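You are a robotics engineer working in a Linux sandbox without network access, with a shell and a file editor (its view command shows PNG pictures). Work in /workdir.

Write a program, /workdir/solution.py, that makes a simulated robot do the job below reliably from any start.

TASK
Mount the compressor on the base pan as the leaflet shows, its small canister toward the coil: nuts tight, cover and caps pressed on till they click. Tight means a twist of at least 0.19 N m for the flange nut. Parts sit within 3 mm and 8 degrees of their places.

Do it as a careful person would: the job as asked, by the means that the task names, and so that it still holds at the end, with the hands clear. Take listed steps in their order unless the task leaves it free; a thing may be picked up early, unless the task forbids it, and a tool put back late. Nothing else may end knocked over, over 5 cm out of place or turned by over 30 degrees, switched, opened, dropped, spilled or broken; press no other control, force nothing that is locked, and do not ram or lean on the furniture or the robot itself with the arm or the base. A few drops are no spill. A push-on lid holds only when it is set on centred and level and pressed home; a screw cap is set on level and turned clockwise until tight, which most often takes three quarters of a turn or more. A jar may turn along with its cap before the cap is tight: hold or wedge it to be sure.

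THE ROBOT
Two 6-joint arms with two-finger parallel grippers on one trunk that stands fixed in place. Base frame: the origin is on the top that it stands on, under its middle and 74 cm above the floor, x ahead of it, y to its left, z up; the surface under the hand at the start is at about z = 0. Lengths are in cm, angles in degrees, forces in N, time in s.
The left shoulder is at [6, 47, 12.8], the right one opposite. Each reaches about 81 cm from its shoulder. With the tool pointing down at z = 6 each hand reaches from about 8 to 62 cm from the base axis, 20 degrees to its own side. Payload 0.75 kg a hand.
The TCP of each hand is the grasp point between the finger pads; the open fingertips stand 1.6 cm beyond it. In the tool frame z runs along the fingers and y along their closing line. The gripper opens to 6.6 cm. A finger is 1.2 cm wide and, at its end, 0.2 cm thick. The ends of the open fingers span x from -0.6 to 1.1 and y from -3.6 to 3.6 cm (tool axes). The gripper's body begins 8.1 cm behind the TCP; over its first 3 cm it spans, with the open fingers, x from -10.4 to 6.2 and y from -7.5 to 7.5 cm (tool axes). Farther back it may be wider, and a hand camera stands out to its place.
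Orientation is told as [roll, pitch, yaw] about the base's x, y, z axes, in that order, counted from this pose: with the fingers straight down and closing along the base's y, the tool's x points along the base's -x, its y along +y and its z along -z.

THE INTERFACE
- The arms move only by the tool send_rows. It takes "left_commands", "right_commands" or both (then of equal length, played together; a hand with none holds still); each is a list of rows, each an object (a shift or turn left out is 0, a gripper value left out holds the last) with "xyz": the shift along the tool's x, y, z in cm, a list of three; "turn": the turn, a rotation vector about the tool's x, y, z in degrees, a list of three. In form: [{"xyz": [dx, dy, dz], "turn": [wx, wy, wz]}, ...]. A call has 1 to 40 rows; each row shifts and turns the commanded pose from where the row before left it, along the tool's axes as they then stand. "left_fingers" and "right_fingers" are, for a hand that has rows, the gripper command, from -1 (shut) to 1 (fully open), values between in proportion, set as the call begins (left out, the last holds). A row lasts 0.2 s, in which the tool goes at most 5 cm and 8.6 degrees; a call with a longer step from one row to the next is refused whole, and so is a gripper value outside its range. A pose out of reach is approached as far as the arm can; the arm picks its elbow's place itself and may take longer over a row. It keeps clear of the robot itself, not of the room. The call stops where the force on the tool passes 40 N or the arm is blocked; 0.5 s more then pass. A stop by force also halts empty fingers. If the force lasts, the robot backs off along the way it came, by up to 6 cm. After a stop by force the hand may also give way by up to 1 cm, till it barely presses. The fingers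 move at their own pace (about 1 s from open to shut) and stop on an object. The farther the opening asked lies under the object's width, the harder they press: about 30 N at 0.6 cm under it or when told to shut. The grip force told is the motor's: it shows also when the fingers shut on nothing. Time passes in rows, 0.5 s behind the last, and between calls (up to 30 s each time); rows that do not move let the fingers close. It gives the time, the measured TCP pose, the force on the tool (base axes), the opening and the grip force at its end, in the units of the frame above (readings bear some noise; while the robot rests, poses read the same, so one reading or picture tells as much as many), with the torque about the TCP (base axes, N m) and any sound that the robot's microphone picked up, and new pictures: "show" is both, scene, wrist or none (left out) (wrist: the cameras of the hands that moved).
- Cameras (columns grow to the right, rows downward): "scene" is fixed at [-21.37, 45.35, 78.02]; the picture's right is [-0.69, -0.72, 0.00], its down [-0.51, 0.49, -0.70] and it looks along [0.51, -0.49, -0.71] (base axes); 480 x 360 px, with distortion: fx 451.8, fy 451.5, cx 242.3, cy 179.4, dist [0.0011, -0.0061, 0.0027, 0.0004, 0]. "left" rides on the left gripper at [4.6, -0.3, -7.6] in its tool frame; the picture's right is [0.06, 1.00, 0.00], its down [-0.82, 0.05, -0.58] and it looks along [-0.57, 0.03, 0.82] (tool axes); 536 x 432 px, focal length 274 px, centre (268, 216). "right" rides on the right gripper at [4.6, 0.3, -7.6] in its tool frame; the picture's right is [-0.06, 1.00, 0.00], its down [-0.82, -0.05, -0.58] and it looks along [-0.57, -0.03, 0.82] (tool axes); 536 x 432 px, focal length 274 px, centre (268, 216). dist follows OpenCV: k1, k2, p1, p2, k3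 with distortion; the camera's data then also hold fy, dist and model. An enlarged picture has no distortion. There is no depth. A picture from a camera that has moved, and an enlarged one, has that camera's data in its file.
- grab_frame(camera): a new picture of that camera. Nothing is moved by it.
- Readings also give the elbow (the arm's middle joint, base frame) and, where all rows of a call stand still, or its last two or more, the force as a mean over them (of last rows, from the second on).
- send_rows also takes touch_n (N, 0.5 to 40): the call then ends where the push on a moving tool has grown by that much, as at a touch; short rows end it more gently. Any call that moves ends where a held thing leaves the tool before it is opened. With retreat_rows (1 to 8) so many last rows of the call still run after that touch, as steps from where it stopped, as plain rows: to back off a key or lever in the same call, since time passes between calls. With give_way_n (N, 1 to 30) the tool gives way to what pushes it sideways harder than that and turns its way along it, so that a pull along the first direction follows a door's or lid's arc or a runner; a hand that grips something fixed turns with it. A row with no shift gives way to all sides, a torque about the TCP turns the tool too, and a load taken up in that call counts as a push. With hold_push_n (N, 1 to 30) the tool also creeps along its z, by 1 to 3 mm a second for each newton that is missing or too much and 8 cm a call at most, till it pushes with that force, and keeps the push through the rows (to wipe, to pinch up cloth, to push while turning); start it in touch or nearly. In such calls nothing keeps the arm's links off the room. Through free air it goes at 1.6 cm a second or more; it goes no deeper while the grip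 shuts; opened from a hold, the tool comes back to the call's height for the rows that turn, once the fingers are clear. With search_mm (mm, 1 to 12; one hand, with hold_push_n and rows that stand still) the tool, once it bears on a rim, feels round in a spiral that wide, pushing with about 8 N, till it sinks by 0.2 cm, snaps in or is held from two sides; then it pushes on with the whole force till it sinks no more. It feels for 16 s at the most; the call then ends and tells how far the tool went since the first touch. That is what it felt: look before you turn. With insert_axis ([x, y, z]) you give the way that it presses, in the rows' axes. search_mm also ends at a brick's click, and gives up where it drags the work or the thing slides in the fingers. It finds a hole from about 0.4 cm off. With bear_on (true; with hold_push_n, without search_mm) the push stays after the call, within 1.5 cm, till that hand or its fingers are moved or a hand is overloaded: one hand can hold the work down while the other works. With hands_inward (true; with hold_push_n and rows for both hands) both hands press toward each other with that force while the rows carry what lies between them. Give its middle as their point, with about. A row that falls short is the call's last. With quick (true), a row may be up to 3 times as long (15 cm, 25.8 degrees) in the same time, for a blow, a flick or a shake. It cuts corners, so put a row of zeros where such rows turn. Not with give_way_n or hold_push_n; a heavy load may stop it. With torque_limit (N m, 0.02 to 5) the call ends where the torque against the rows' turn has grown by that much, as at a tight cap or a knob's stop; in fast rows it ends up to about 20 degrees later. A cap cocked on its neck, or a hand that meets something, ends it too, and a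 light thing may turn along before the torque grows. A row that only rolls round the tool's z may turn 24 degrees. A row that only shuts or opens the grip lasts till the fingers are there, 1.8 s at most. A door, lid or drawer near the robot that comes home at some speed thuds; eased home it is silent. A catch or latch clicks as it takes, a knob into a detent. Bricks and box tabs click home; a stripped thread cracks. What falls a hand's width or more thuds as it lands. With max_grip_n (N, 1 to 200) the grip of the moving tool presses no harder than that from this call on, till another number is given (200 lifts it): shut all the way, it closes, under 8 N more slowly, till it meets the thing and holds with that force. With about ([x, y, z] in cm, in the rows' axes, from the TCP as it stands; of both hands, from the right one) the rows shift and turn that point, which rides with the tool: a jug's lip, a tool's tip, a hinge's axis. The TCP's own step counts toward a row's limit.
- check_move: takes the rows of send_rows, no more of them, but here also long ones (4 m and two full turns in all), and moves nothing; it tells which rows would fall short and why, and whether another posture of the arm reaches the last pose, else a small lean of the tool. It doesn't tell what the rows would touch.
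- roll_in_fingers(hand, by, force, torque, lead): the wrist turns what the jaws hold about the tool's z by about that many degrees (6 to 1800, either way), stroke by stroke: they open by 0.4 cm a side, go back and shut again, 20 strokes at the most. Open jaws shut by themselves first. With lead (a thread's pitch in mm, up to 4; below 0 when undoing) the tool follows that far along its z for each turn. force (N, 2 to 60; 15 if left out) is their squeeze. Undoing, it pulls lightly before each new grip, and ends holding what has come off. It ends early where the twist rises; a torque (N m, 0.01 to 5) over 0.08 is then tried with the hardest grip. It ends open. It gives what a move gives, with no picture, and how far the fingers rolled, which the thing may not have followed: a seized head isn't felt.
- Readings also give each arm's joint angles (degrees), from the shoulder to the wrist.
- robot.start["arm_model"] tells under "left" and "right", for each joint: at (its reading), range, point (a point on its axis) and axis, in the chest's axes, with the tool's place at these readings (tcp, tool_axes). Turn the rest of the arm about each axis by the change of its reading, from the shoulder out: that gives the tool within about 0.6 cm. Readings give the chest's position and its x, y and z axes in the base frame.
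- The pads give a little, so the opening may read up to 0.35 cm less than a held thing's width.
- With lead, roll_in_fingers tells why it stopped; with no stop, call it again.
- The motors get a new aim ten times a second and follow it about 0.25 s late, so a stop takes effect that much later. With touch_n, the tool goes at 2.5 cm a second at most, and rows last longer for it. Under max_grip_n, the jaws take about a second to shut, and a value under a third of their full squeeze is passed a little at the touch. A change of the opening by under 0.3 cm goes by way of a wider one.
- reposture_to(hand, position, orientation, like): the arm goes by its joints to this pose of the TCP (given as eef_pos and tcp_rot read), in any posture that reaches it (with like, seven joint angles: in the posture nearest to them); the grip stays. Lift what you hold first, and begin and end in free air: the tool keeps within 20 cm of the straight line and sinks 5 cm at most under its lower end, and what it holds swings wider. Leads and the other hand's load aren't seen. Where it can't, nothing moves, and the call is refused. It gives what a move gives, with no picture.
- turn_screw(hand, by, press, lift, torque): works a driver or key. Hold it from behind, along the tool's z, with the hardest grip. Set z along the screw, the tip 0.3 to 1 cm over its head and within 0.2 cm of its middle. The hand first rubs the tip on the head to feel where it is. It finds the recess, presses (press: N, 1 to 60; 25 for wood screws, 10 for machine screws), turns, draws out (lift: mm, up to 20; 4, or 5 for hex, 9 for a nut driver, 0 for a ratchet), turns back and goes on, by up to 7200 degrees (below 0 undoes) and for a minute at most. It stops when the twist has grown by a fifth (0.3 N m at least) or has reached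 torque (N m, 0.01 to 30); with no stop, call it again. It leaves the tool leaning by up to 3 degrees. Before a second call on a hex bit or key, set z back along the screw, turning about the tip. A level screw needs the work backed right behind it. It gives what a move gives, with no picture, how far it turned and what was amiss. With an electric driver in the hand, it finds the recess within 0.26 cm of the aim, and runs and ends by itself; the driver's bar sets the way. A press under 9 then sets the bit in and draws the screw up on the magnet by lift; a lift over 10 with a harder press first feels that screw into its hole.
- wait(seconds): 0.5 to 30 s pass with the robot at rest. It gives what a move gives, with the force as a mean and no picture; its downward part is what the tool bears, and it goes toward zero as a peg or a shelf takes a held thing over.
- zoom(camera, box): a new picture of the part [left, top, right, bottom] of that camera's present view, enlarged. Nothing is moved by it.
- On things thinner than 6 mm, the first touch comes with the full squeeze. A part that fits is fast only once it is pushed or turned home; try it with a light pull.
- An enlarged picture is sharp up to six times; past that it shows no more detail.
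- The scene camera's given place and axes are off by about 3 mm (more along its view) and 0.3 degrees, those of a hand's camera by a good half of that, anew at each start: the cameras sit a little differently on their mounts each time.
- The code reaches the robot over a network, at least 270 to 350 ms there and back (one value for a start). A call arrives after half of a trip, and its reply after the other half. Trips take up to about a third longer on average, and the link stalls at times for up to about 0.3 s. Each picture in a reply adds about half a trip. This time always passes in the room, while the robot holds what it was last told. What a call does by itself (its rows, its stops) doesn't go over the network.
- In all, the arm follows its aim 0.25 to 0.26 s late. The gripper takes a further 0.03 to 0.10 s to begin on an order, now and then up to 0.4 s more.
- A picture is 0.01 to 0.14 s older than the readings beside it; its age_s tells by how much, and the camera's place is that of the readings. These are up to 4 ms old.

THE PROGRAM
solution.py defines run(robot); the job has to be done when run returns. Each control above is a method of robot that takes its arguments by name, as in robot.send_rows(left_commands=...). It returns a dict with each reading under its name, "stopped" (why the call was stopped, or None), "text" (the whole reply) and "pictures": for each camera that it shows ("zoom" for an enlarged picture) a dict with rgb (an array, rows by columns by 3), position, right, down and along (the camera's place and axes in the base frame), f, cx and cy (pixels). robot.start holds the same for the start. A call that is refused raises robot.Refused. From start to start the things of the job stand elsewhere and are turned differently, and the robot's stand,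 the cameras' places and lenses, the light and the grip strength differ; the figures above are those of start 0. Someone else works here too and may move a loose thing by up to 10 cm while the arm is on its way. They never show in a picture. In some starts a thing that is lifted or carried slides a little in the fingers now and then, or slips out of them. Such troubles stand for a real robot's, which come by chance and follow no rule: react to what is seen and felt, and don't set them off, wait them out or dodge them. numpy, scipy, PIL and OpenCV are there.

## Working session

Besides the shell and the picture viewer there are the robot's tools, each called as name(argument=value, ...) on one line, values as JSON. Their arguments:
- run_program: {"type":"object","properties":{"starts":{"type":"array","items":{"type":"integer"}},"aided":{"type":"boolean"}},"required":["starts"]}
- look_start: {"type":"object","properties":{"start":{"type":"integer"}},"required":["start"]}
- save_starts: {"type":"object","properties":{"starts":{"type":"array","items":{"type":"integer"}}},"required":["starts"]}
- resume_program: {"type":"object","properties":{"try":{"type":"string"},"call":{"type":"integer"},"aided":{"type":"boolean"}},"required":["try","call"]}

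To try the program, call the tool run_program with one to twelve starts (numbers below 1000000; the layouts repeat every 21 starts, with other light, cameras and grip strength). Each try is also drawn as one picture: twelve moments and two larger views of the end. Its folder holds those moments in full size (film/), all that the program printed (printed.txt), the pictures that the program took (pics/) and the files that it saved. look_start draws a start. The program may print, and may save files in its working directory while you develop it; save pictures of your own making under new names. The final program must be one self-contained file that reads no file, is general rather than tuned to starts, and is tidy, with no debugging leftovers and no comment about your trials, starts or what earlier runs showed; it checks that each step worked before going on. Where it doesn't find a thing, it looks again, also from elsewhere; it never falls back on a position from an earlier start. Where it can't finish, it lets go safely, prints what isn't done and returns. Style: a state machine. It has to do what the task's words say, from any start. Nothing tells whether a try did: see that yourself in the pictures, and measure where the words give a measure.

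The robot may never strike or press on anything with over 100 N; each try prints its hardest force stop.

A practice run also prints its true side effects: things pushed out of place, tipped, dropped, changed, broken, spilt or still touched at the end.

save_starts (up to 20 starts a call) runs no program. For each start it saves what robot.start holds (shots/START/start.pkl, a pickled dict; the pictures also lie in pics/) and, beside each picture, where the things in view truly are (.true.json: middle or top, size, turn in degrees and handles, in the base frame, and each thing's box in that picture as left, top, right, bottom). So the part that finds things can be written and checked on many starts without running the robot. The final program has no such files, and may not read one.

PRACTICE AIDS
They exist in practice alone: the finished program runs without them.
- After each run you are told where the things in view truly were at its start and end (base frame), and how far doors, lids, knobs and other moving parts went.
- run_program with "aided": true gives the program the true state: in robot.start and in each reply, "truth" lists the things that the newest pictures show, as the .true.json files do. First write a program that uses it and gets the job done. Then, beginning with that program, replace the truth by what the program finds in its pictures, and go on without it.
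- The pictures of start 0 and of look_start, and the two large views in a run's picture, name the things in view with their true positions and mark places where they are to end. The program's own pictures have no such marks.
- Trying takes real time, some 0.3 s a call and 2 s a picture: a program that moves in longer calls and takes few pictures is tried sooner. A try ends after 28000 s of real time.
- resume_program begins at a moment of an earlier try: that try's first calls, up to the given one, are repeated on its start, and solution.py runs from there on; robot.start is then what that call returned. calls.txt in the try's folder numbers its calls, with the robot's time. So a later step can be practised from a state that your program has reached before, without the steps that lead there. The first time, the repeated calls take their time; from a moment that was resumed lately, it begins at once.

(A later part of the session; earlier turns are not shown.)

```bash
cd /workdir && cat src/e_estimate.py src/f_scene.py
```

```text
# ---------------------------------------------------------------- calibration

@dataclass(eq=False)
class Mark:
    """A thing for as long as it stays in one place. Its spread tells how far it may be from where it was expected."""
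    pose: np.ndarray
    spread: tuple
    latest: Fit = None

    def __post_init__(self):
        self.expected = self.pose

    @property
    def seen(self):
        """The pose as the latest picture gives it, which is the most exact one near that picture's posture."""
        return self.pose if self.latest is None else self.latest.stance.camera @ self.latest.pose


class Calibration:
    """Finds the arms' errors and the marks' poses together, from all the fits so far."""

    def __init__(self, arms):
        self.arms, self.sightings, self.slots, self.size = arms, [], {}, 0
        for arm in arms:
            self.enter(arm, len(ERROR_SPREAD))
        self.solve()

    def enter(self, unknown, count):
        self.slots[unknown] = np.arange(self.size, self.size + count)
        self.size += count

    @staticmethod
    def wobble(pose):
        """The covariance of what the arms' errors leave unexplained of a pose in a camera's frame."""
        return np.diag(np.repeat([0.035 + 0.0015 * np.linalg.norm(pose[:3, 3]), 0.15], 3) ** 2)

    @staticmethod
    def slopes(stance, mark):
        return twice(stance.camera).T @ np.c_[-stance.arm.slopes(stance.joints, stance.load, mark.pose[:3, 3]), np.eye(6)]

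    def predict(self, view, mark):
        """A mark's pose in a view's camera, and its covariance."""
        if mark in self.slots:
            index = np.r_[self.slots[view.arm], self.slots[mark]]
            known = self.covariance[np.ix_(index, index)]
        else:
            index = self.slots[view.arm]
            known = block_diag(self.covariance[np.ix_(index, index)], np.diag(np.square(mark.spread)))
        pose, slopes = inverse(view.camera) @ mark.pose, self.slopes(view, mark)
        return pose, slopes @ known @ slopes.T + self.wobble(pose)

    def add(self, mark, fit):
        if mark not in self.slots:
            self.enter(mark, 6)
        covariance = np.linalg.inv(fit.normal + np.diag(np.repeat([0.1, 1e-3], 3)))
        weight = np.linalg.inv(covariance + self.wobble(fit.pose))
        self.sightings.append((mark, fit, covariance @ fit.right, weight))
        mark.latest = fit
        self.solve()

    def solve(self):
        marks = [unknown for unknown in self.slots if unknown not in self.arms]
        for doubt in (0, 0.1, 0.1):
            firmness = np.concatenate([ERROR_SPREAD] * len(self.arms) + [mark.spread for mark in marks]) ** -2.0
            strain = [-arm.errors for arm in self.arms] + [gap(mark.pose, mark.expected) for mark in marks]
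            normal, right = np.diag(firmness), firmness * np.concatenate(strain)
            for mark, fit, offset, weight in self.sightings:
                miss = gap(inverse(fit.stance.camera) @ mark.pose, fit.pose) + offset
                slopes, index = self.slopes(fit.stance, mark), np.r_[self.slots[fit.stance.arm], self.slots[mark]]
                weight = weight / (1 + doubt * miss @ weight @ miss)
                normal[np.ix_(index, index)] += slopes.T @ weight @ slopes
                right[index] += slopes.T @ weight @ miss
            self.covariance = np.linalg.inv(normal)
            step = self.covariance @ right
            for arm in self.arms:
                arm.errors = arm.errors + step[self.slots[arm]]
            for mark in marks:
                mark.pose = nudge(mark.pose, step[self.slots[mark]])


# ---------------------------------------------------------------- what is where

STANDING = (1.0, 1.0, 0.02, 0.2, 0.2)
IN_FINGERS = (0.25, 0.05, 0.2, 1.5, 3.0, 2.5)
GREYS = ("dark", "dim", "grey", "pale")
SHAKEN = (0.25, 0.25, 0.1, 0.2, 0.2, 1.0)
SEATED = (0.3, 0.3, 0.2, 1.0, 1.0, 1.5)
TOUCHED = (0.5, 0.5, 0.1, 0.5, 0.5, 7.0)


@dataclass(eq=False)
class Part:
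    """A thing on the table. While a hand holds it, its grip is its pose in that tool's frame."""
    kind: Kind
    mark: Mark
    grip: np.ndarray = None
    seat: Seat = None
    real: bool = False

    @property
    def pose(self):
        return self.mark.seen

    @property
    def middle(self):
        return apply(self.pose, (0, 0, self.kind.height / 2))

    def solids(self):
        pose = self.pose
        return [solid.at(pose) for solid in self.kind.shape.solids]


def on_mat(places, rim=0):
    return (np.abs(places[..., 0] - 27) < 38 - rim) & (np.abs(places[..., 1]) < 64 - rim)


TABLE = np.stack(np.meshgrid(np.arange(-10, 65), np.arange(-63, 64), 0.0, indexing="ij"), axis=-1)[:, :, 0]
SPOTS = TABLE.reshape(-1, 3)


def robot_solids():
    """The camera's pole and the feet of both arms."""
    pieces = [cylinder(5.6, 0, 5), cylinder(4.4, 5, 10), cylinder(1.9, 10, 90)]
    for x, y, _ in SHOULDERS.values():
        pieces += [cylinder(10.5, 0, 1.2, x, y), cylinder(7, 0, 17, x, y), box(x - 21, x, y - 7, y + 7, 0, 9)]
    return [Solid(piece) for piece in pieces]


def colours_of(view):
    """A mask for each colour, with the white balance taken from the green mat."""
    rows, columns = np.mgrid[0:view.rgb.shape[0]:4, 0:view.rgb.shape[1]:4]
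    some = view.smooth[::4, ::4]
    mat = on_mat(view.on_level(np.stack([columns, rows], axis=-1), 0)) & (view.clear[::4, ::4] > 0)
    mat &= (some[..., 1] > 1.12 * some[..., 0]) & (some[..., 1] > 0.9 * some[..., 2]) & (some[..., 1] > 60)
    balance = np.median(some[mat], axis=0) if mat.sum() > 100 else (118, 160, 139)
    red, green, blue = np.moveaxis(view.smooth / balance * (0.74, 1, 0.87), -1, 0)
    grey = (red > 0.84 * green) & (red < 1.2 * green) & (blue > 0.74 * green)
    black = np.maximum(red, blue) < 0.27
    return {"mat": (red < 0.84 * green) & (blue > 0.72 * green) & (blue < 1.05 * green) & (green > 0.38),
            "dark": black | (grey & (green < 0.64)),
            "dim": np.where(green < 0.64, 1, 0.5) * (black | grey),
            "grey": black | grey,
            "pale": grey & (green > 0.8),
            "red": (red > 1.4 * green) & (blue > 0.72 * green),
            "brass": (red > green) & (blue < 0.68 * green),
            "blue": (blue > 1.2 * green) & (blue > 1.5 * red) & (blue > 0.3)}


def patches(view, colours, kind):
    """The places of the patches that have a kind's colour and size, each with a merit."""
    labels, _ = ndimage.label(ndimage.binary_closing(colours[kind.colour]) & (view.clear > 0))
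    found = []
    for number, window in enumerate(ndimage.find_objects(labels), 1):
        window = tuple(slice(max(0, side.start - 7), side.stop + 7) for side in window)
        patch = labels[window] == number
        place = view.on_level(np.argwhere(patch).mean(axis=0)[::-1] + (window[1].start, window[0].start), 0.7 * kind.height)
        ray = apply(inverse(view.camera), place)
        size = patch.sum() * ray[2] ** 3 / np.linalg.norm(ray) / view.f ** 2 / (kind.width * kind.height)
        if patch.sum() < 8 or not 0.4 < size < 2.6 or not on_mat(place):
            continue
        distance = ndimage.distance_transform_edt(~patch)
        ground = colours["mat"] | (colours["grey"] & ~colours[kind.colour])
        alone = (ground[window] & (view.clear[window] > 0))[(distance > 4) & (distance < 7)].mean()
        if alone > (0.6 if kind.colour in GREYS else 0.3):
            merit = alone ** 3 * np.exp(-4 * np.log(size / 1.2) ** 2) * min(1, 40 / np.linalg.norm(ray)) ** 2
            found.append((merit, place * (1, 1, 0)))
    return found


def share_of(views, colour, points):
    """For each row of points, the share of its clear sights in which it has a colour."""
    hits = sights = 0
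    for view, colours in views:
        placed = apply(inverse(view.camera), points)
        pixels = view.project(placed)
        clear = (view.at(view.clear, pixels) > 0) & (placed[..., 2] > 3)
        hits, sights = hits + (clear * view.at(colours[colour], pixels)).mean(axis=-1), sights + clear.mean(axis=-1)
    return hits / (sights + 0.3)


def find_column(views, colour, heights, radius, mirages=()):
    """Where on the mat something of a colour stands that fills a column, if anywhere."""
    shares = share_of(views, colour, SPOTS[:, None] + np.concatenate([circle(radius, z, count=5) for z in heights]))
    shares *= np.minimum(1, 0.5 + share_of(views, "mat", SPOTS[:, None] + circle(9, count=8)))
    shares *= on_mat(SPOTS, 7) * np.all([np.linalg.norm((SPOTS - place)[:, :2], axis=1) > 4 for place in mirages], axis=0)
    near = np.linalg.norm(SPOTS - SPOTS[shares.argmax()], axis=1) < 4
    return SPOTS[near & (shares > 0.9 * shares.max())].mean(axis=0) if shares.max() > 0.4 else None


def find_oblong(views, depth, width, yaws):
    """The pose of a pale oblong that has the mat before it and at its ends, if there is one."""
    paleness = share_of(views, "pale", TABLE[:, :, None]) - share_of(views, "mat", TABLE[:, :, None])
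    offsets = np.moveaxis(np.mgrid[-27:28, -27:28, 0:1], 0, -1)[:, :, 0]
    found = [(0.35, None)]
    for yaw in yaws:
        x, y, _ = np.moveaxis(apply(turn(z=-yaw), offsets), -1, 0)
        level, abreast = np.abs(x) < depth / 2, np.abs(y) < width / 2
        zones = level & abreast, level & (np.abs(np.abs(y) - width / 2 - 2) < 2), abreast & (np.abs(x + depth / 2 + 1.5) < 1.5)
        kernel = sum(weight * zone / zone.sum() for weight, zone in zip((0.5, -0.25, -0.25), zones))
        scores = cv2.filter2D(paleness, -1, kernel, borderType=cv2.BORDER_CONSTANT)
        found.append((scores.max(), upright(SPOTS[scores.argmax()], yaw)))
    return max(found, key=lambda match: match[0])[1]


def mask(views, solids, margin):
    for (view, _), solid in itertools.product(views, solids):
        view.hide(apply(inverse(view.camera), swollen(solid.corners, margin)))


class Scene:
    """What is known of the things on the table, and the looking that keeps it true."""

    def __init__(self, arms):
        self.calibration = Calibration(arms)
        self.fixtures, self.parts, self.mirages = robot_solids(), [], defaultdict(list)
        self.bare = np.zeros((0, 3))

    def the(self, kind):
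        return next((part for part in self.parts if part.kind is kind), None)

    def loose(self, kind):
        return [part for part in self.parts if part.kind is kind and part.seat is None]

    def open_seats(self):
        return [seat for seat in SEATS if all(part.seat is not seat for part in self.parts)]

    def forget(self, part):
        self.parts.remove(part)
        if not part.real:
            self.mirages[part.kind].append(part.middle)

    def where(self, seat):
        return self.the(seat.host).pose @ seat.pose if seat.host else seat.pose

    def sits(self, part, seat):
        """Whether a part is on a seat; a nut may be anywhere on its thread."""
        offset = apply(inverse(self.where(seat)), part.pose[:3, 3])
        return apart(offset, ORIGIN) < 0.35 and offset[2] < (seat.mouth if seat.threaded else min(0.6, 0.8 * seat.mouth))

    def solids(self, *without):
        standing = [part for part in self.parts if part.grip is None and part not in without]
        return self.fixtures + [solid for part in standing for solid in part.solids()]

    def floor_at(self, place):
        """The height of the mat, the pan's floor or the rack at a place."""
        floors = [part.solids()[0] for part in self.parts if part.kind in (PAN, RACK)]
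        under = [floor for floor in floors if floor.distance(np.r_[place[:2], floor.middle[2]]) < 0]
        return max([0.0] + [floor.corners[:, 2].max() for floor in under])

    def standing(self, kind, pose):
        """The mark for a thing that stands on whatever is under a pose."""
        pose = upright((*pose[:2, 3], self.floor_at(pose[:3, 3])), yaw_of(pose))
        return Mark(pose, STANDING + (8 if kind.period else 0.01 if kind.hold else 3,))

    def enter(self, kind, pose):
        self.parts.append(Part(kind, self.standing(kind, pose)))
        return self.parts[-1]

    def view(self, arm, about=None, margin=0.0):
        """A new picture; it is enlarged around points in the camera's frame, if there are any."""
        (focal, centre, size), window = arm.lens, None
        if about is not None:
            pixels = centre + focal * about[:, :2] / np.maximum(about[:, 2:], 1)
            rim = margin * focal / np.maximum(about[:, 2:], 5)
            low, high = (pixels - rim).min(axis=0).clip(0, size), (pixels + rim).max(axis=0).clip(0, size)
            span = np.ceil(np.clip(((high - low) / size).max(), 1 / 6, 1) * size)
            corner = np.clip((low + high - span) // 2, 0, size - span)
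            window = [int(value) for value in (*corner, *corner + span)]
        view = View(arm.picture(window), arm)
        for corners in finger_corners(arm.width):
            view.hide(apply(inverse(arm.mount), swollen(corners, 0.05)))
        return view

    @staticmethod
    def find_fingers(arm):
        """Finds the camera's true place on the hand from where the fingertips show."""
        covariance = np.diag([0.15, 0.15, 0.3, 0.2, 0.2, 0.2]) ** 2
        fit = View(arm.picture(), arm).fit(fingers_shape(arm.width), [inverse(arm.told_mount)], covariance)
        if fit.quality > 0.7:
            arm.mount = inverse(fit.pose)

    def close_up(self, arm, kind, pose, margin):
        """A picture of a part at a pose in the tool's frame. Only a dark part is lost against the fingers behind it."""
        into_camera = inverse(arm.mount)
        view = self.view(arm, apply(into_camera @ pose, kind.shape.points), margin)
        if kind not in (GROMMET, COMPRESSOR, NUT):
            view.clear[2:-2, 2:-2] = 1
            view.blockers = [Solid(corners).at(into_camera) for corners in finger_corners(arm.width + 0.4)]
        return view

    @staticmethod
    def fit_near(view, kind, poses, spread):
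        """Fits a part near some poses in the tool's frame."""
        into_camera = inverse(view.arm.mount)
        spread = twice(into_camera) @ spread
        return view.fit(kind.shape, [into_camera @ pose for pose in poses], spread @ spread.T)

    def find_held(self, arm):
        """Measures how the fingers hold a part, which may have slid in them; tells whether it was made out."""
        kind, grip = arm.held.kind, arm.held.grip
        view = self.close_up(arm, kind, grip, 0.9)
        fit = self.fit_near(view, kind, [grip], 0.6 * np.diag(IN_FINGERS))
        if fit.quality < kind.least_quality + 0.25:
            slides = [grip @ shift(z=-slide) for slide in np.arange(0, min(2, kind.height / 2), 0.35)]
            fit = fit.or_better(self.fit_near(view, kind, slides, 1.5 * np.diag(IN_FINGERS)), 0.05)
        if fit.shows(kind):
            arm.held.grip = arm.mount @ fit.pose
        return fit.shows(kind)

    def find_on_stud(self, arm, nut):
        """Measures a nut that stands between the open fingers."""
        into_tool = inverse(arm.tool)
        view = self.close_up(arm, NUT, into_tool @ nut.pose, 0.9)
        fit = self.fit_near(view, NUT, [into_tool @ nut.pose], twice(into_tool) * (0.3, 0.3, 0.15, 0.2, 0.2, 25))
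        if fit.shows(NUT):
            pose = view.camera @ fit.pose
            nut.mark = Mark(upright(pose[:3, 3], yaw_of(pose)), SEATED)
        return fit.shows(NUT)

    def mount(self, part=None, seat=None):
        """Notes a part on its seat. All that is mounted rides on the pan, which may have been pushed a little."""
        if part:
            part.seat = seat
        self.the(PAN).mark = Mark(self.the(PAN).pose, SHAKEN)
        for seat, part in itertools.product(SEATS, self.parts):
            if part.seat is seat:
                part.mark = Mark(self.where(seat), SEATED)

    def follow_pan(self, arm):
        self.mount()
        if not self.look(arm, self.the(PAN)):
            self.find_pan(self.view(arm))
        self.mount()

    def find(self, view, part, shape=None):
        """Fits a part to a picture near where it should be, and learns from that."""
        kind, mark, into_camera = part.kind, part.mark, inverse(view.camera)
        guess, covariance = self.calibration.predict(view, mark)
        unturned = mark.latest is None and mark.spread[5] >= 8
        guesses = [guess @ turn(z=yaw) for yaw in np.arange(0, kind.period, 15)] if unturned else [guess]
        view.blockers = [solid.at(into_camera) for solid in self.solids(part)]
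        view.blockers += [solid.at(inverse(view.arm.mount) @ view.arm.held.grip) for solid in view.arm.held_solids()]
        fit = view.fit(shape or kind.shape, guesses, covariance, 4 if mark.latest else 8)
        if fit.quality < kind.least_quality + 0.1:
            freer = covariance + np.diag(np.repeat([0.4, 2.5], 3) ** 2)
            fit = fit.or_better(view.fit(shape or kind.shape, [fit.guess], freer), 0.1)
        if fit.shows(kind):
            if unturned:
                mark.pose = mark.expected = view.camera @ fit.guess
            self.calibration.add(mark, fit)
            part.real = True
        return fit.shows(kind)

    def look(self, arm, part, shape=None):
        points = apply(inverse(arm.tool @ arm.mount) @ part.pose, (shape or part.kind.shape).points)
        return self.find(self.view(arm, points, 0.8 if part.mark.latest else 0.8 + 2 * part.mark.spread[0]), part, shape)

    def find_pan(self, view):
        """Finds the pan by its blue coil, wherever it stands."""
        labels, count = ndimage.label(ndimage.binary_closing(colours_of(view)["blue"] & (view.clear > 0), iterations=2))
        if count:
            coil = view.on_level(np.argwhere(labels == np.bincount(labels.ravel())[1:].argmax() + 1)[:, ::-1], 4.5)
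            known, self.parts = self.parts, [part for part in self.parts if part.kind is not PAN and not part.seat]
            for yaw in sorted(range(-90, 91, 10), key=abs):
                pose = upright(coil.mean(axis=0) * (1, 1, 0), yaw) @ shift(-8, 0, 0.28)
                pan = Part(PAN, Mark(pose, (2.5, 2.5, 0.01, 0.05, 0.05, 2)))
                if self.find(view, pan):
                    known = [pan] + [part for part in known if part.kind is not PAN]
                    break
            self.parts = known

    def confirm(self, views, kind, pose):
        """Enters a large thing and measures it in the pictures that show it best."""
        part = self.enter(kind, pose)
        points = apply(pose, kind.shape.solids[0].corners)
        for view, _ in sorted(views, key=lambda pair: -share_of([pair], kind.colour, (points + points.mean(axis=0)) / 2))[:3]:
            self.find(view, part)
        return part

    def find_fixtures(self, views):
        """Notes the leaflet, the nut driver and the rack, to keep clear of them, and where the mat is bare."""
        self.bare = SPOTS[share_of(views, "mat", SPOTS[:, None]) > 0.5]
        leaflet = find_oblong(views, 3, 42, range(-44, 45, 2))
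        if leaflet is not None:
            mask(views, self.confirm(views, LEAFLET, leaflet @ shift(-2)).solids(), 0.7)
        driver = find_column(views, "brass", (12, 13.5, 15, 16.5), 0.7)
        if driver is not None:
            self.fixtures += [Solid(cylinder(3.4, 0, 1, *driver[:2])), Solid(cylinder(2.0, 0, 18.3, *driver[:2]))]
            mask(views, self.fixtures[-2:], 0.3)
        rack = find_oblong(views, 3.6, 15, range(-90, 90, 10))
        if rack is not None:
            self.confirm(views, RACK, rack)

    def is_taken(self, kind, place):
        """Whether a patch at a place is accounted for."""
        if any(apart(place, mirage) < 2 for mirage in self.mirages[kind]):
            return True
        if kind in (COVER, PROTECTOR) and self.the(RACK) and self.the(RACK).solids()[0].distance(place) < 1:
            return True
        alike = GREYS if kind.colour in GREYS else (kind.colour,)
        return any(apart(place, part.middle) < (7.5 if part.kind is COMPRESSOR else part.kind.width / 2 + 1.2)
                   for part in self.parts if part.kind.colour in alike and part.kind.hold)

    def find_parts(self, views):
        """Enters the job's parts, as far as they are missing and the pictures show them."""
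        if not self.the(COMPRESSOR):
            place = find_column(views, COMPRESSOR.colour, (1.5, 3.5, 5.5, 7.5), 1.9, self.mirages[COMPRESSOR])
            if place is not None:
                mask(views, self.confirm(views, COMPRESSOR, frame(place)).solids(), 0.7)
        for kind in (COVER, GROMMET, NUT, PROTECTOR, BLUE_CAP, RED_CAP):
            found = [patch for view, colours in views for patch in patches(view, colours, kind)]
            while sum(part.kind is kind for part in self.parts) < sum(seat.kind is kind for seat in SEATS):
                found = [patch for patch in found if not self.is_taken(kind, patch[1])]
                if not found:
                    break
                groups = [[patch for patch in found if apart(patch[1], place) < 1.8] for _, place in found]
                merits, places = zip(*max(groups, key=lambda group: sum(merit for merit, _ in group)))
                self.enter(kind, frame(np.average(places, axis=0, weights=merits)))

    def take_stock(self, views):
        """Enters all that is missing, as far as some pictures show it."""
        views = [(view, colours_of(view)) for view in views]
        if not self.the(PAN):
            for view, _ in sorted(views, key=lambda pair: -np.sum(pair[1]["blue"] & (pair[0].clear > 0)))[:6]:
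                self.find(view, self.the(PAN)) if self.the(PAN) else self.find_pan(view)
        large = self.solids(*[part for part in self.parts if part.kind.height < 3])
        mask(views, [solid for solid in large if solid.middle[2] > 0.45 or not self.the(COMPRESSOR)], 0.3)
        if not len(self.bare):
            self.find_fixtures(views)
        self.find_parts(views)
```

```bash
cd /workdir && cat src/g_plan.py; cat tools/z_dev.py; cat tools/build.py
```

```text
# ---------------------------------------------------------------- planning

LEANS = (-30, -20, -10, 0, 10, 20, 29, 36)
STROKES = (30, 40, 50, 60, 90, 120)
HAND_PIECES = (box(-1.9, 1.9, -7.5, 7.5, -9.4, -8.1), box(-3.4, 2.8, -7.5, 7.5, -12, -9.4), box(4.2, 6.4, -1.5, 1.5, -12, -6.7),
               box(-10.7, -3.4, -2.6, 2.6, -13.2, -9.3), cylinder(4.5, -22, -12))
HAND_SKIN = np.concatenate([skin(piece, 1.5) for piece in HAND_PIECES])
FINGER_SKIN = np.concatenate([skin(piece, spacing) for piece, spacing in zip(finger_corners(0.02), (0.55, 0.55, 1.2, 1.2))])


def grip_of(kind, yaw, lean):
    """A part's pose in the frame of a tool that is turned about it and leans about the closing line."""
    tool = turn(z=yaw) @ turn(y=180 + lean) @ frame(-PINCH)
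    return inverse(shift(z=kind.hold - apply(tool, finger_corners(0)[0])[:, 2].min()) @ tool)


def opening_for(kind):
    return min(6.6, kind.width + 1.4)


def grip_yaws(kind, fine):
    """The turns with which the fingers may go round a part, each with its cost."""
    if kind is COMPRESSOR:
        return [(half + yaw, 0) for half in (0, 180) for yaw in range(-30, 31, 5 if fine else 15)]
    if kind is NUT and fine:
        return [(yaw, abs(wrap(yaw, 60)) / 12) for yaw in range(0, 360, 5) if yaw % 60 != 30]
    return [(yaw, 0) for yaw in np.arange(0, 360, kind.period or (5 if fine else 20))]


def seat_yaws(seat):
    """The turns with which a part may go onto a seat."""
    return np.arange(0, 360, seat.kind.period if seat.kind.period > 90 else 5 if seat.kind is NUT else 15)


def outlook(arm, x, y, yaw, lean):
    """The joint angles for a high pose on an arm's own side, from which its camera looks along a yaw."""
    side = np.sign(arm.shoulder[1])
    return arm.posture(upright((x, y * side, 30), yaw * side) @ turn(y=180), lean)


def home_of(arm):
    return outlook(arm, 28, 46, 0, 0)


@dataclass
class Plan:
    """Which arm takes a part, by which grip, and to which seat."""
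    cost: float = np.inf
    part: Part = None
    arm: Arm = None
    grip: np.ndarray = None
    seat: Seat = None
    stroke: float = 0.0


def cheapest(plans):
    return min(plans, key=lambda plan: plan.cost, default=Plan())


class Room:
    """The free room among some solids, for a hand that is open to a width and may hold a part."""

    def __init__(self, solids, width, held=None):
        self.solids = solids
        self.middles, self.radii = np.array([s.middle for s in solids]), np.array([s.radius for s in solids])
        self.points = np.r_[HAND_SKIN, FINGER_SKIN + np.sign(FINGER_SKIN) * (0, width / 2, 0)]
        for solid in held.kind.shape.solids if held else ():
            self.points = np.r_[self.points, apply(held.grip, skin(solid.corners, 1.0))]
        self.needs = np.r_[0.05 + 0.04 * np.linalg.norm(self.points - PINCH, axis=1), np.full(16, 4.0)]

    def gaps(self, arm, joints):
        """The arm's distances from the table and from each solid near it, less what it needs for its errors."""
        frames = arm.true_frames(joints, arm.load)
        shoulder, elbow, wrist = (pose[:3, 3] for pose in frames[1:4])
        points = np.r_[apply(frames[-1], self.points), np.linspace((shoulder + 2 * elbow) / 3, elbow, 4), np.linspace(elbow, wrist, 12)]
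        near = (points ** 2).sum(axis=1) - 2 * self.middles @ points.T < ((self.radii + 4) ** 2 - (self.middles ** 2).sum(axis=1))[:, None]
        gaps = [(solid.distance(points[some]) - self.needs[some]).min() for solid, some in zip(self.solids, near) if some.any()]
        return np.array(gaps + [(points[:, 2] - self.needs).min() + 0.2])

    def cost(self, arm, tools):
        """How awkward the worst of some tool poses is, by the joints' limits and by what stands near."""
        postures = np.array([arm.joints_for(tool) for tool in tools])
        spare = np.minimum(postures - JOINT_RANGE[0], JOINT_RANGE[1] - postures).min(axis=0)
        if spare.min() < 0 or np.ptp(postures, axis=0).max() > 150:
            return np.inf
        worst = 0
        for joints in postures:
            gaps = self.gaps(arm, joints)
            if gaps.min() < 0:
                return np.inf
            worst = max(worst, 2 * np.exp(-gaps / 0.35).sum())
        return worst + np.sum((1, 1, 3, 1, 1, 1) * np.maximum(0, 1 - spare / (10, 10, 25, 10, 10, 10)) ** 2)

    def is_free(self, arm, path, margin):
        """Whether a path keeps a margin, or else at its ends at least the room that it has there."""
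        places = np.array([joint_frames(joints)[-1][:3, 3] for joints in path])
        ends = [self.gaps(arm, path[end]).min() - 0.25 + 0.1 * np.linalg.norm(places - places[end], axis=1) for end in (0, -1)]
        return all(self.gaps(arm, joints).min() > min(margin, *need) for joints, *need in zip(path, *ends))

    def route(self, arm, goal, lowest):
        """Joint angles that lead up, across at the lowest free level and down to a goal."""
        def ladder(joints, level):
            tool = arm.true_frames(joints, arm.load)[-1]
            rise = max(0, level - tool[2, 3])
            lifts = np.linspace(0, rise, 1 + int(np.ceil(rise / 1.5)))[1:]
            return [joints] + [arm.posture(shift(z=lift) @ tool) for lift in lifts]

        def across(start, end):
            return list(np.linspace(start, end, 2 + int(np.abs((end - start) / (2, 2, 3, 5, 5, 7)).max())))

        for margin, detour, level in itertools.product((1.5, 0.6, 0.1), (False, True), np.arange(lowest, 33, 2.5)):
            up, down = ladder(arm.joints, level), ladder(goal, level)[::-1]
            stops = [up[-1], *[home_of(arm)] * detour, down[0]]
            path = up + [joints for leg in zip(stops, stops[1:]) for joints in across(*leg)] + down
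            if self.is_free(arm, path, margin):
                return path[1:]
        return None


class Planner:
    """Chooses how to move one part."""

    def __init__(self, scene, arms, part, setbacks):
        self.scene, self.arms, self.part, self.kind, self.setbacks = scene, arms, part, part.kind, setbacks
        self.room = Room(scene.solids(part), opening_for(part.kind))
        self.known = {}

    def whim(self, arm, lean, yaw):
        """An added cost that is different after each setback, so that other ways get their turn."""
        return 0.3 * max(0, self.setbacks - 1) * (1 + np.sin(self.setbacks * (arm.shoulder[1] + lean / 9) + np.radians(yaw)))

    def placing(self, arm, grip, seat):
        """The cost of the best turn with which a gripped part can go onto a seat, and that turn."""
        poses, tool = [self.scene.where(seat) @ shift(z=z) for z in (0.15, seat.mouth + 1.5)], inverse(grip)
        return min((self.room.cost(arm, [pose @ turn(z=yaw) @ tool for pose in poses]), yaw) for yaw in seat_yaws(seat))

    def turning(self, seat):
        """The best plan to turn a nut on its stud. Its grip is that in the middle of the stroke."""
        poses, plans = [self.scene.where(seat) @ shift(z=z) for z in (0.15, seat.mouth + 1.5)], []
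        for arm, lean in itertools.product(self.arms, LEANS):
            grips = [grip_of(NUT, yaw, lean) for yaw in range(0, 360, 5)]
            costs = [self.room.cost(arm, [pose @ inverse(grip) for pose in poses]) + self.whim(arm, lean, 0) for grip in grips]
            for stroke in STROKES:
                worst = ndimage.maximum_filter1d(costs, stroke // 5 + 1, mode="wrap")
                plans.append(Plan(worst.min() + 240 / stroke, self.part, arm, grips[worst.argmin()], seat, stroke))
        return cheapest(plans)

    def direct(self, pose, seat, fine=False):
        """The best plan to bring the part from a pose to a seat in one grip."""
        plans = []
        for arm, lean, (yaw, cost) in itertools.product(self.arms, LEANS, grip_yaws(self.kind, fine)):
            key = arm, seat, lean, yaw if self.kind is COMPRESSOR else 0
            if self.known.get(key) == np.inf or apart(arm.shoulder, pose[:3, 3]) > 72:
                continue
            grip = grip_of(self.kind, yaw, lean)
            tool = pose @ inverse(grip)
            cost += self.room.cost(arm, [tool, shift(z=3) @ tool]) + (lean - 5) ** 2 / 800 + self.whim(arm, lean, yaw)
            if cost < np.inf:
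                    self.known[key] = self.placing(arm, grip_of(self.kind, key[3], lean), seat)[0]
                cost += self.known[key] + np.abs(arm.joints_for(tool) - arm.joints).sum() / 1500
                plans.append(Plan(cost, self.part, arm, grip, seat))
        return cheapest(plans)

    def rests(self, arms):
        """Seats on some bare spots of the mat that these arms reach, the best first."""
        spots = self.scene.bare
        reaches = np.array([np.linalg.norm((spots - arm.shoulder)[:, :2], axis=1) for arm in arms])
        room = np.min([solid.distance(spots + height * UP) for solid in self.room.solids for height in (0.2, 3)], axis=0)
        room -= np.linalg.norm(self.kind.shape.points[:, :2], axis=1).max()
        costs = np.where(room > 0.7, np.abs(reaches - 40).max(axis=0).clip(5) / 4 + 4 * np.exp(-room / 1.5), np.inf)
        found = []
        while len(found) < 3 and costs.min(initial=np.inf) < np.inf:
            found.append(spots[costs.argmin()])
            costs[np.linalg.norm(spots - found[-1], axis=1) < 5] = np.inf
        yaws = range(0, int(self.kind.period), 30) if self.kind.period > 90 else (0,)
        return [Seat(self.kind, None, upright(spot, yaw)) for spot in found for yaw in yaws]

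    def parking(self, arm):
        """The best plan to set a held part down on the mat."""
        grip = self.part.grip
        return cheapest([Plan(self.placing(arm, grip, rest)[0], self.part, arm, grip, rest) for rest in self.rests([arm])])

    def plan(self, seat, fine=False):
        """The best plan for a seat; it leads to a rest on the mat if that makes the way much easier."""
        best = self.direct(self.part.pose, seat, fine)
        for arms in (self.arms, self.arms[:1], self.arms[1:]):
            for rest in self.rests(arms) if best.cost > (3 if arms is self.arms else 9) else ():
                onward = self.direct(rest.pose, seat)
                if onward.cost + 1.5 < best.cost:
                    relay = self.direct(self.part.pose, rest, fine)
                    relay.cost += onward.cost + 1.5
                    best = cheapest([best, relay])
        return best if fine or best.cost < 9 else self.plan(seat, True)

    def viewpoint(self, arm, seat, tool):
        """A pose beside a tool pose from which the camera sees the seat past the held part."""
        landmark, host = seat.landmark, self.scene.the(seat.host).pose
        screens = [solid.at(self.part.grip) for solid in self.kind.shape.solids] + [Solid(c) for c in finger_corners(arm.width)]
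        weights = np.exp(-np.linalg.norm(landmark.points - apply(seat.pose, seat.mouth * UP), axis=1) / 2)
        options = []
        for way in np.r_[circle(1.5, count=8), circle(2.5, count=8), circle(3.5, count=8)]:
            pose = frame(way) @ tool
            points = apply(inverse(pose) @ host, landmark.points)
            rays = apply(inverse(arm.mount), points)
            seen = (np.abs(rays[:, :2] / rays[:, 2:]) < (0.9, 0.72)).all(axis=1)
            seen &= ~np.any([screen.hides(points, arm.mount[:3, 3], 0.35) for screen in screens], axis=0)
            options.append((self.room.cost(arm, [pose]) - 6 * np.average(seen, weights=weights) + 0.3 * np.linalg.norm(way), pose))
        return min(options, key=lambda option: option[0])[1]




# ================================================================ development wrapper
import pickle, os, time as _time, base64, zlib, builtins, traceback, io
np.set_printoptions(suppress=True, precision=2, linewidth=200)
class DevRobot:
    def __init__(s, robot):
        s.r, s.start, s.Refused, s.n, s.t, s.truth = robot, robot.start, robot.Refused, 0, 0, []
    def __getattr__(s, name):
        def call(**k):
            s.n += 1
            r = getattr(s.r, name)(**k)
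            s.t = r.get("time_s", s.t)
            if r.get("truth") and r.get("pictures"): s.truth = r["truth"]
            if name == "send_rows":
                h = "left" if "left_commands" in k else "right"
                extra = [l for l in r["text"].split("\n") if not l.startswith(("left", "right", "time_s", "chest"))]
                CALLS.write(f"{s.n} t{s.t} {h[0]} rows{len(k[h+'_commands'])} {np.sum([c['xyz']+c['turn'] for c in k[h+'_commands']],0)} { {a:b for a,b in k.items() if 'commands' not in a} } pos{r[h+'_eef_pos']} F{r[h+'_force']} T{r[h+'_torque']} w{r[h+'_gripper_width']} g{r[h+'_grip_force']} {r['stopped']} {extra}\n"); CALLS.flush()
                if r["stopped"] or any(w in r["text"].lower() for w in ("sound", "short", "reach", "heard", "click", "thud")): log("   !!", extra)
            return r
        return call
def log(*a):
    LOG.write(f"[{DEV.n} {DEV.t:.0f}s] " + " ".join(str(x) for x in a) + "\n"); LOG.flush()
def print(*a):
    log("PRINT", *a)
    if a[0] != "off": builtins.print(DEV.n, *a)
_fit = View.fit
def _dev_fit(self, shape, guesses, covariance, keep=4):
    fit = _fit(self, shape, guesses, covariance, keep)
    world = self.camera @ fit.pose
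    name = next((k.name for k in globals().values() if isinstance(k, Kind) and k.shape is shape), "landmark")
    kind = next((k for k in globals().values() if isinstance(k, Kind) and k.shape is shape), None)
    extra = ""
    if kind and DEV.truth:
        mid = apply(world, (0, 0, kind.height / 2)); c = [t for t in DEV.truth if kind.name.split()[-1] in t["name"]]
        if c:
            t = min(c, key=lambda t: apart(t["centre"], mid)); extra = f"truth{t['centre']} yaw{t['yaw']} tilt{t['tilt']} err{mid - t['centre']}"
    log(f"   fit {name} q{fit.quality:.2f} shown{fit.shown:.2f} at{world[:3,3]} yaw{yaw_of(world):.1f} tilt{tilt_of(world):.1f} moved{twice(self.camera) @ gap(fit.guess, fit.pose)}", extra)
    im = np.ascontiguousarray(self.rgb.clip(0, 255).astype(np.uint8)); im[self.clear == 0] = im[self.clear == 0] // 2 + np.array([0, 0, 60], np.uint8)
    for u in self.trace(shape, fit.pose)[1]:
        x, y = np.floor(u).astype(int)
        if 0 <= x < im.shape[1] and 0 <= y < im.shape[0]: im[y:y+2, x:x+2] = (255, 0, 255)
    cv2.putText(im, f"{DEV.n} {name} q{fit.quality:.2f} s{fit.shown:.2f}", (3, 18), 0, .6, (255, 255, 0), 1, cv2.LINE_AA)
    cv2.imwrite(f"fit_{DEV.n:04d}.jpg", im[..., ::-1], [cv2.IMWRITE_JPEG_QUALITY, 88])
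    return fit
View.fit = _dev_fit
_lower = Arm.lower
def _dev_lower(self, point, place, *a, **k):
    n = DEV.n; r = _lower(self, point, place, *a, **k); log("   lower", DEV.n - n, "miss", place - apply(self.tool, point), "lead", self.lead); return r
Arm.lower = _dev_lower
_glide = Arm.glide
def _dev_glide(self, *a, **k):
    before = self.tool; r = _glide(self, *a, **k); CALLS.write(f"      glide {a[-1]} went {gap(before, self.tool)} lead {self.lead}\n"); return r
Arm.glide = _dev_glide
def _named():
    d = {n: v for n, v in globals().items() if isinstance(v, (Kind, type)) and (not isinstance(v, type) or v.__module__ == Job.__module__)}
    d.update({f"seat{i}": s for i, s in enumerate(SEATS)}); d["robot"] = DEV; return d
class _P(pickle.Pickler):
    def persistent_id(s, o): return s.names.get(id(o))
class _U(pickle.Unpickler):
    def persistent_load(s, n): return _named()[n]
_step = Job.step
def _dev_step(self, state):
    name = state.__name__; kind = self.goal.kind.name if self.goal else ""
    plan = self.plan
    log("STATE", name, kind, self.arm.hand, f"w{self.arm.width}", f"cost{plan.cost:.1f} stroke{plan.stroke} lean{np.degrees(np.arcsin(plan.grip[0,2])):.0f} to {'seat%d' % SEATS.index(plan.seat) if plan.seat.host else plan.seat.pose[:3,3]}" if name in ("approach", "grasp", "run_down") and plan.part else "", f"cpu{_time.process_time() - T0:.0f}")
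    with open(f"ck_{DEV.n:04d}_{name}.pkl", "wb") as f:
        p = _P(f); p.names = {id(v): n for n, v in _named().items()}; p.dump((self, name, DEV.n))
    if STOP(self, name) or name == "recover" and sum(n for k, n in self.counts.items() if k[1] == "setbacks") > MAXSET: return None
    return _step(self, state)
Job.step = _dev_step
def STOP(job, name): return False
RESUME, MAXSET = None, 4
_swing = Job.swing
def _dev_swing(self, end, *a, **k):
    arm = self.arm; r = _swing(self, end, *a, **k)
    CALLS.write(f"      swing {end} at {yaw_of(inverse(self.target) @ arm.tool @ self.plan.grip):.1f} e {apply(arm.tool,self.plan.grip[:3,3])-self.part.pose[:3,3]}\n"); return r
Job.swing = _dev_swing
_push = Arm.push
def _dev_push(self, point, force):
    r = _push(self, point, force); log("   push", force, "at", apply(self.tool, point), "F", self.reply[self.hand + "_force"], "lead", self.lead); return r
Arm.push = _dev_push
def run(robot):
    global DEV, LOG, CALLS, T0
    DEV, LOG, CALLS, T0 = DevRobot(robot), open("log.txt", "w"), open("moves.txt", "w"), _time.process_time()
    try:
        if RESUME:
            job, name, DEV.n = _U(io.BytesIO(zlib.decompress(base64.b64decode(RESUME)))).load()
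            keep, Arm.read_mount = Arm.read_mount, lambda s: None
            fresh = Job(DEV); Arm.read_mount = keep
            for old, new in [(job, fresh), (job.scene, fresh.scene), *zip(job.arms, fresh.arms)]:
                for k, v in vars(new).items(): vars(old).setdefault(k, v)
            state = getattr(job, name)
            while state: state = job.step(state)
        else:
            Job(DEV).run()
    except Exception:
        log(traceback.format_exc()); raise
"""build.py [final] [checkpoint.pkl] [extra.py ...]"""
import sys,glob,base64,zlib
src=''.join(open(f).read().rstrip()+'\n\n\n' for f in sorted(glob.glob('/workdir/src/[a-y]_*.py'))).rstrip()+'\n'
if 'final' not in sys.argv:
    src+=open('/workdir/tools/z_dev.py').read()
    for a in sys.argv[1:]:
        src+=f"\nRESUME = {base64.b64encode(zlib.compress(open(a,'rb').read()))!r}\n" if a.endswith('.pkl') else '\n'+open(a).read()
compile(src,'solution.py','exec'); open('/workdir/solution.py','w').write(src); print(len(src),'chars',src.count('\n'),'lines')
```

```bash
cd /workdir && sed -n 1,330p src/h_job.py
```

```text
# ---------------------------------------------------------------- the job

OUTLOOKS = ((30, 42, 10, 0), (33, 40, 170, 15), (22, 20, -70, 5), (16, 10, -15, 15), (38, 14, -150, 25))
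HIGH, LOW = 16.0, 5.5
PATIENCE = 12
TWIST = 0.3  # N m


class Setback(Exception):
    """A step did not work out."""


class Job:
    """The state machine. Each state is a method that returns the next one."""

    def __init__(self, robot):
        self.robot, self.arms = robot, [Arm(robot, hand) for hand in HANDS]
        self.scene = Scene(self.arms)
        self.arm, self.part, self.goal, self.plan, self.yaw = self.arms[0], None, SEATS[0], None, 0.0
        self.started, self.anchor, self.regrip, self.counts = None, None, False, Counter()

    def run(self):
        state = self.survey
        while state:
            state = self.step(state)

    def step(self, state):
        try:
            return state()
        except (Setback, self.robot.Refused) as setback:
            print(f"{self.goal.kind.name}, {state.__name__}: {setback}")
            return self.recover if self.count("setbacks") < PATIENCE + 3 else self.finish

    # ------------------------------------------------------------ what several states share

    def count(self, event):
        """Counts an event; gives how often it came before at the present seat."""
        self.counts[self.goal, event] += 1
        return self.counts[self.goal, event] - 1

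    @property
    def setbacks(self):
        return self.counts[self.goal, "setbacks"]

    @property
    def target(self):
        return self.scene.where(self.plan.seat) @ turn(z=self.yaw)

    def planner(self, part=None):
        return Planner(self.scene, self.arms, part or self.part, self.setbacks)

    def adopt(self, plan):
        if plan.cost == np.inf:
            raise Setback("no hand has the reach and the room for it")
        self.plan, self.part = plan, plan.part

    def travel(self, goal, lowest):
        path = Room(self.scene.solids(), self.arm.width, self.arm.held).route(self.arm, goal, lowest)
        if path is None:
            raise Setback("there is no free way")
        if not self.arm.follow(path):
            raise Setback("the arm was stopped on its way")

    def travel_to(self, tool, lowest=HIGH):
        near = apart(tool[:3, 3], self.arm.tool[:3, 3]) < 5
        self.travel(self.arm.posture(tool), 0.0 if near else lowest)

    def use(self, arm):
        if arm is not self.arm:
            self.travel(home_of(self.arm), HIGH)
        self.arm = arm

    def glances(self):
        """Pauses for a look from where the hand is, and then from higher up and other sides."""
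        yield
        tool, room = self.arm.tool, Room(self.scene.solids(), self.arm.width, self.arm.held)
        for lift, yaw in ((1.5, 30), (1.5, -30), (3, 0)):
            pose = nudge(tool, np.r_[lift * UP, yaw * UP])
            if room.cost(self.arm, [pose]) < np.inf:
                self.travel_to(pose)
                yield

    def measure_grip(self):
        """Makes sure that the fingers hold the part; tells whether it could also be seen how."""
        seen = self.scene.find_held(self.arm)
        if not self.arm.holds:
            raise Setback("the part has left the fingers")
        return seen

    def wrench(self, angle, offset=ORIGIN):
        """The tool's pose at an angle of its stroke about the nut."""
        return frame(self.part.pose[:3, 3] + offset, self.target) @ turn(z=angle) @ inverse(self.plan.grip)

    def swing(self, end, width, step=7.5, pull=ORIGIN, **options):
        """Sets the fingers to a width and then turns the hand about the stud."""
        arm = self.arm
        start = yaw_of(inverse(self.target) @ arm.tool @ self.plan.grip)
        shares = np.linspace(0, 1, 2 + int(abs(end - start) / step))[1:]
        path = [arm.joints_for(self.wrench(start + share * (end - start), share * pull)) for share in shares]
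        return arm.follow([arm.joints] * 2 + path, width=width, **options)

    def reach_back(self, stroke, look=True):
        self.swing(stroke / 2, NUT.width + 1)
        if look and not self.scene.find_on_stud(self.arm, self.part):
            raise Setback("the nut is not between the fingers")

    def twist(self, stroke, step, torque):
        """Makes one stroke with the nut, drawing the loose pan back to its place; tells whether the torque was met."""
        arm, place, point = self.arm, self.part.pose[:3, 3], self.plan.grip[:3, 3]
        if np.linalg.norm(apply(arm.tool, point) - place) > 0.2:
            arm.bring(point, place)
        pull = np.clip(0.25 * (self.anchor - place), -0.25, 0.25) * (1, 1, 0)
        self.swing(-stroke / 2, 0, step, pull, torque_limit=torque)
        arm.lead = arm.slack
        if abs(arm.width - NUT.width) > 0.4:
            raise Setback("the fingers missed the nut")
        return "torque" in str(arm.reply["stopped"])

    # ------------------------------------------------------------ states

    def survey(self):
        """Calibrates the hands' cameras and finds the things on the table."""
        scene, views = self.scene, []
        for arm in self.arms:
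            arm.follow([arm.joints - (0, 8, 0, 0, 0, 0), home_of(arm)])
            arm.open(6.6, show="wrist")
            arm.read_mount()
        for arm in self.arms:
            for place in OUTLOOKS:
                if arm.mount is arm.told_mount:
                    scene.find_fingers(arm)
                arm.follow([outlook(arm, *place)])
                views.append(scene.view(arm))
            arm.follow([home_of(arm)])
        scene.take_stock(views)
        return self.choose

    def search(self):
        """Looks over one half of the table for what is missing, each time from other sides."""
        rounds, views = self.count("searches"), []
        if rounds >= PATIENCE:
            return self.finish
        if rounds == PATIENCE // 2:
            self.scene.mirages.clear()
        self.use(self.arms[self.arm is self.arms[0]] if rounds else self.arm)
        self.arm.open(6.6)
        for x, y, yaw, lean in OUTLOOKS + ((27, 2, 0, 20),):
            with suppress(Setback):
                self.travel(outlook(self.arm, x, y, yaw + 110 * (rounds // 2), lean), HIGH)
                views.append(self.scene.view(self.arm))
        self.scene.take_stock(views)
        return self.choose

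    def choose(self):
        """Takes the leaflet's next step and the part that is easiest to bring there."""
        scene = self.scene
        self.goal = next(iter(scene.open_seats()), self.goal)
        if not scene.open_seats() or self.setbacks >= PATIENCE:
            return self.finish
        parts = scene.loose(self.goal.kind)
        if not (parts and scene.the(PAN) and scene.the(COMPRESSOR)):
            return self.search
        if self.started in parts:
            return self.straddle
        self.adopt(cheapest([self.planner(part).plan(self.goal) for part in parts]))
        return self.approach

    def approach(self):
        """Goes over the part and measures it, till the plan for it holds."""
        self.use(self.plan.arm)
        arm, part = self.arm, self.part
        above = shift(z=max(6, part.kind.height - part.kind.hold + 2))
        hover = above @ part.pose @ inverse(self.plan.grip)
        arm.open(6.6)
        self.travel_to(hover)
        if not any(self.scene.look(arm, part) for _ in self.glances()):
            self.scene.forget(part)
            raise Setback("the part is not where it was seen")
        self.adopt(self.planner().plan(self.goal))
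        change = gap(hover, above @ part.pose @ inverse(self.plan.grip))
        settled = self.plan.arm is arm and np.linalg.norm(change / np.repeat([2, 12], 3)) < 1
        return self.grasp if settled or self.count("approaches") % 4 == 3 else self.approach

    def grasp(self):
        self.use(self.plan.arm)
        arm, part, grip = self.arm, self.part, self.plan.grip
        above = min(part.kind.height - part.kind.hold, 2.6) + 0.7
        arm.open(opening_for(part.kind))
        self.travel_to(shift(z=above + 0.5) @ part.pose @ inverse(grip))
        if not self.scene.look(arm, part):
            raise Setback("the part is not under the hand")
        pinch = apply(part.pose @ inverse(grip), PINCH) + (0, 0.12, -0.1)[self.counts[self.goal, "fumbles"] % 3] * UP
        pose, part.mark = part.pose, Mark(part.pose, TOUCHED)
        arm.bring(PINCH, pinch + (above + 0.4) * UP)
        if arm.lower(PINCH, pinch, 0.45) > 0.25 or apart(apply(arm.tool, PINCH), pinch) > 0.25:
            raise Setback("the fingers did not get round the part")
        arm.open(0)
        if not -0.45 < arm.width - part.kind.width < 0.1:
            self.count("fumbles")
            raise Setback("the fingers missed the part")
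        part.grip, arm.held = inverse(arm.tool) @ pose, part
        part.grip[1, 3] = 0
        self.measure_grip()
        return self.carry

    def carry(self):
        arm, part = self.arm, self.part
        arm.load = part.kind.load
        arm.rise(2.5)
        self.measure_grip()
        planner = self.planner()
        if self.regrip or planner.placing(arm, part.grip, self.plan.seat)[0] == np.inf:
            self.regrip = False
            self.adopt(planner.parking(arm))
        seat = self.plan.seat
        self.yaw = planner.placing(arm, part.grip, seat)[1]
        tool = shift(z=seat.mouth + 1.5) @ self.target @ inverse(part.grip)
        self.travel_to(planner.viewpoint(arm, seat, tool) if seat.host else tool, LOW + part.kind.hold)
        return self.align

    def align(self):
        """Measures the part and its seat from close by, and turns the part to suit."""
        scene, arm, part, seat = self.scene, self.arm, self.part, self.plan.seat
        for _ in range(4):
            if seat.host and not any(scene.look(arm, scene.the(seat.host), seat.landmark) for _ in self.glances()):
                arm.rise(8)
                scene.follow_pan(arm)
                raise Setback("the seat is not where it was seen")
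            if not self.measure_grip() and seat.host:
                raise Setback("the part does not show in the fingers")
            pose = arm.tool @ part.grip
            miss = gap(pose, self.target)[3:]
            if np.linalg.norm(miss / (1.5, 1.5, 0.5 if part.kind is COMPRESSOR else 1.5)) < 1:
                break
            arm.follow(arm.line(arm.tool, frame(pose[:3, 3], self.target) @ inverse(part.grip)))
        return self.insert

    def insert(self):
        """Lowers the part onto its seat. Where it was held up at the mouth twice, it is tried close beside."""
        arm, seat, point, tries = self.arm, self.plan.seat, self.part.grip[:3, 3], self.count("insertions")
        place = self.target[:3, 3] + circle(0.1 * (tries > 1), count=5)[2 * tries % 5]
        inside, arm.clicked = max(0, seat.mouth - 0.5), False
        arm.bring(point, place + (seat.mouth + 1.2) * UP)
        arm.lower(point, place + (seat.mouth + 0.3) * UP)
        if inside + arm.lower(point, place + inside * UP, 0.2) > seat.mouth - 0.12 and seat.host:
            raise Setback("the part does not go onto its seat")
        if not seat.threaded and arm.lower(point, place - 0.1 * UP, 0.3, 0.05) > 0.5 and not seat.clicks:
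            raise Setback("the part does not go down")
        return self.press if seat.clicks else self.release

    def press(self):
        for force in (8, 12, 16, 20):
            self.arm.push(self.part.grip[:3, 3], -force * UP)
            if self.arm.clicked:
                return self.release
        raise Setback("the part does not click")

    def release(self):
        arm, part, seat = self.arm, self.part, self.plan.seat
        arm.relax()
        if seat.host:
            part.mark = Mark(shift(z=seat.threaded * THREAD) @ self.target, SEATED)
        else:
            part.mark = self.scene.standing(part.kind, arm.tool @ part.grip)
        arm.let_go(opening_for(part.kind))
        arm.rise(3)
        return self.check if seat.host else self.choose

    def check(self):
        """Makes sure that the part has stayed on its seat: by ear if it clicked, else by eye."""
        scene, arm, part, seat = self.scene, self.arm, self.part, self.plan.seat
        for _ in self.glances():
            if seat.host is COMPRESSOR and not seat.clicks:
                scene.look(arm, scene.the(COMPRESSOR), seat.landmark)
            if arm.clicked if seat.clicks else scene.look(arm, part) and scene.sits(part, seat):
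                break
        else:
            raise Setback("the part is not on its seat")
        if seat.threaded:
            self.started = part
            return self.straddle
        scene.mount(part, seat)
        return self.choose

    def straddle(self):
        """Brings the open fingers round a nut that sits on its stud."""
        self.adopt(self.planner(self.started).turning(self.goal))
        self.use(self.plan.arm)
        arm, nut, point, self.yaw = self.arm, self.part, self.plan.grip[:3, 3], 0.0
        arm.open(opening_for(NUT))
        self.travel_to(self.wrench(0, 1.6 * UP))
        if not self.scene.find_on_stud(arm, nut):
            if not any(self.scene.look(arm, nut) for _ in self.glances()) and self.count("misses") % 3 == 2:
                self.scene.forget(nut)
            raise Setback("the nut does not show on its stud")
        self.anchor = nut.pose[:3, 3]
        arm.bring(point, self.anchor + 1.4 * UP)
        if arm.lower(point, self.anchor, 0.45) > 0.25:
            raise Setback("the fingers did not get round the nut")
        return self.run_down

    def run_down(self):
        """Turns the nut down its stud by a few strokes, or till it resists."""
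        rounds = self.count("rounds")
        if rounds % 3 == 2:
            self.scene.follow_pan(self.arm)
        for stroke in range(5):
            self.reach_back(self.plan.stroke, look=stroke == 0)
            if self.twist(self.plan.stroke, 7.5, 0.6 * TWIST):
                return self.tighten
        return self.run_down if 5 * rounds * self.plan.stroke < 2800 else self.tighten

    def tighten(self):
        """Twists the nut slowly; it is tight once it stands still under the full twist."""
        if self.count("twists") > 3 * PATIENCE:
            return self.finish
        stroke, nut = min(self.plan.stroke, 40), self.part
        self.reach_back(stroke)
        before = yaw_of(nut.pose)
        met = self.twist(stroke, 3, TWIST)
        self.reach_back(stroke)
        if abs(wrap(before - yaw_of(nut.pose), NUT.period)) > 6:
            return self.tighten if met else self.run_down
        if not met and self.count("slips") < 2:
            return self.tighten
        self.swing(0, opening_for(NUT))
        self.arm.rise(3)
        self.scene.follow_pan(self.arm)
        self.scene.mount(nut, self.goal)
        return self.choose
```

```bash
cd /workdir && sed -n 330,800p src/h_job.py
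```

```text
        return self.choose

    def recover(self):
        """Frees the hand after a setback. A part that it still holds is tried again, or set down for a new grip."""
        scene, arm = self.scene, self.arm
        arm.relax()
        if scene.the(PAN):
            scene.mount()
        if arm.holds:
            self.regrip = self.count("retries") % 3 == 2 or self.setbacks >= PATIENCE
            return self.carry
        if arm.held:
            scene.forget(arm.held)
        arm.let_go(min(6.6, arm.width + 1.2))
        arm.rise(3)
        return self.choose

    def finish(self):
        """Tells what is not done, sets down what is still held, and takes the hand away."""
        arm = self.arm
        for seat in self.scene.open_seats():
            print(f"Not done: {seat.kind.name}")
        with suppress(Setback, self.robot.Refused):
            if arm.holds:
                point = arm.held.grip[:3, 3]
                arm.lower(point, apply(arm.tool, point) * (1, 1, 0), 0.45)
            arm.let_go(min(6.6, arm.width + 1.2))
            self.travel(home_of(arm), HIGH)


def run(robot):
    Job(robot).run()
```

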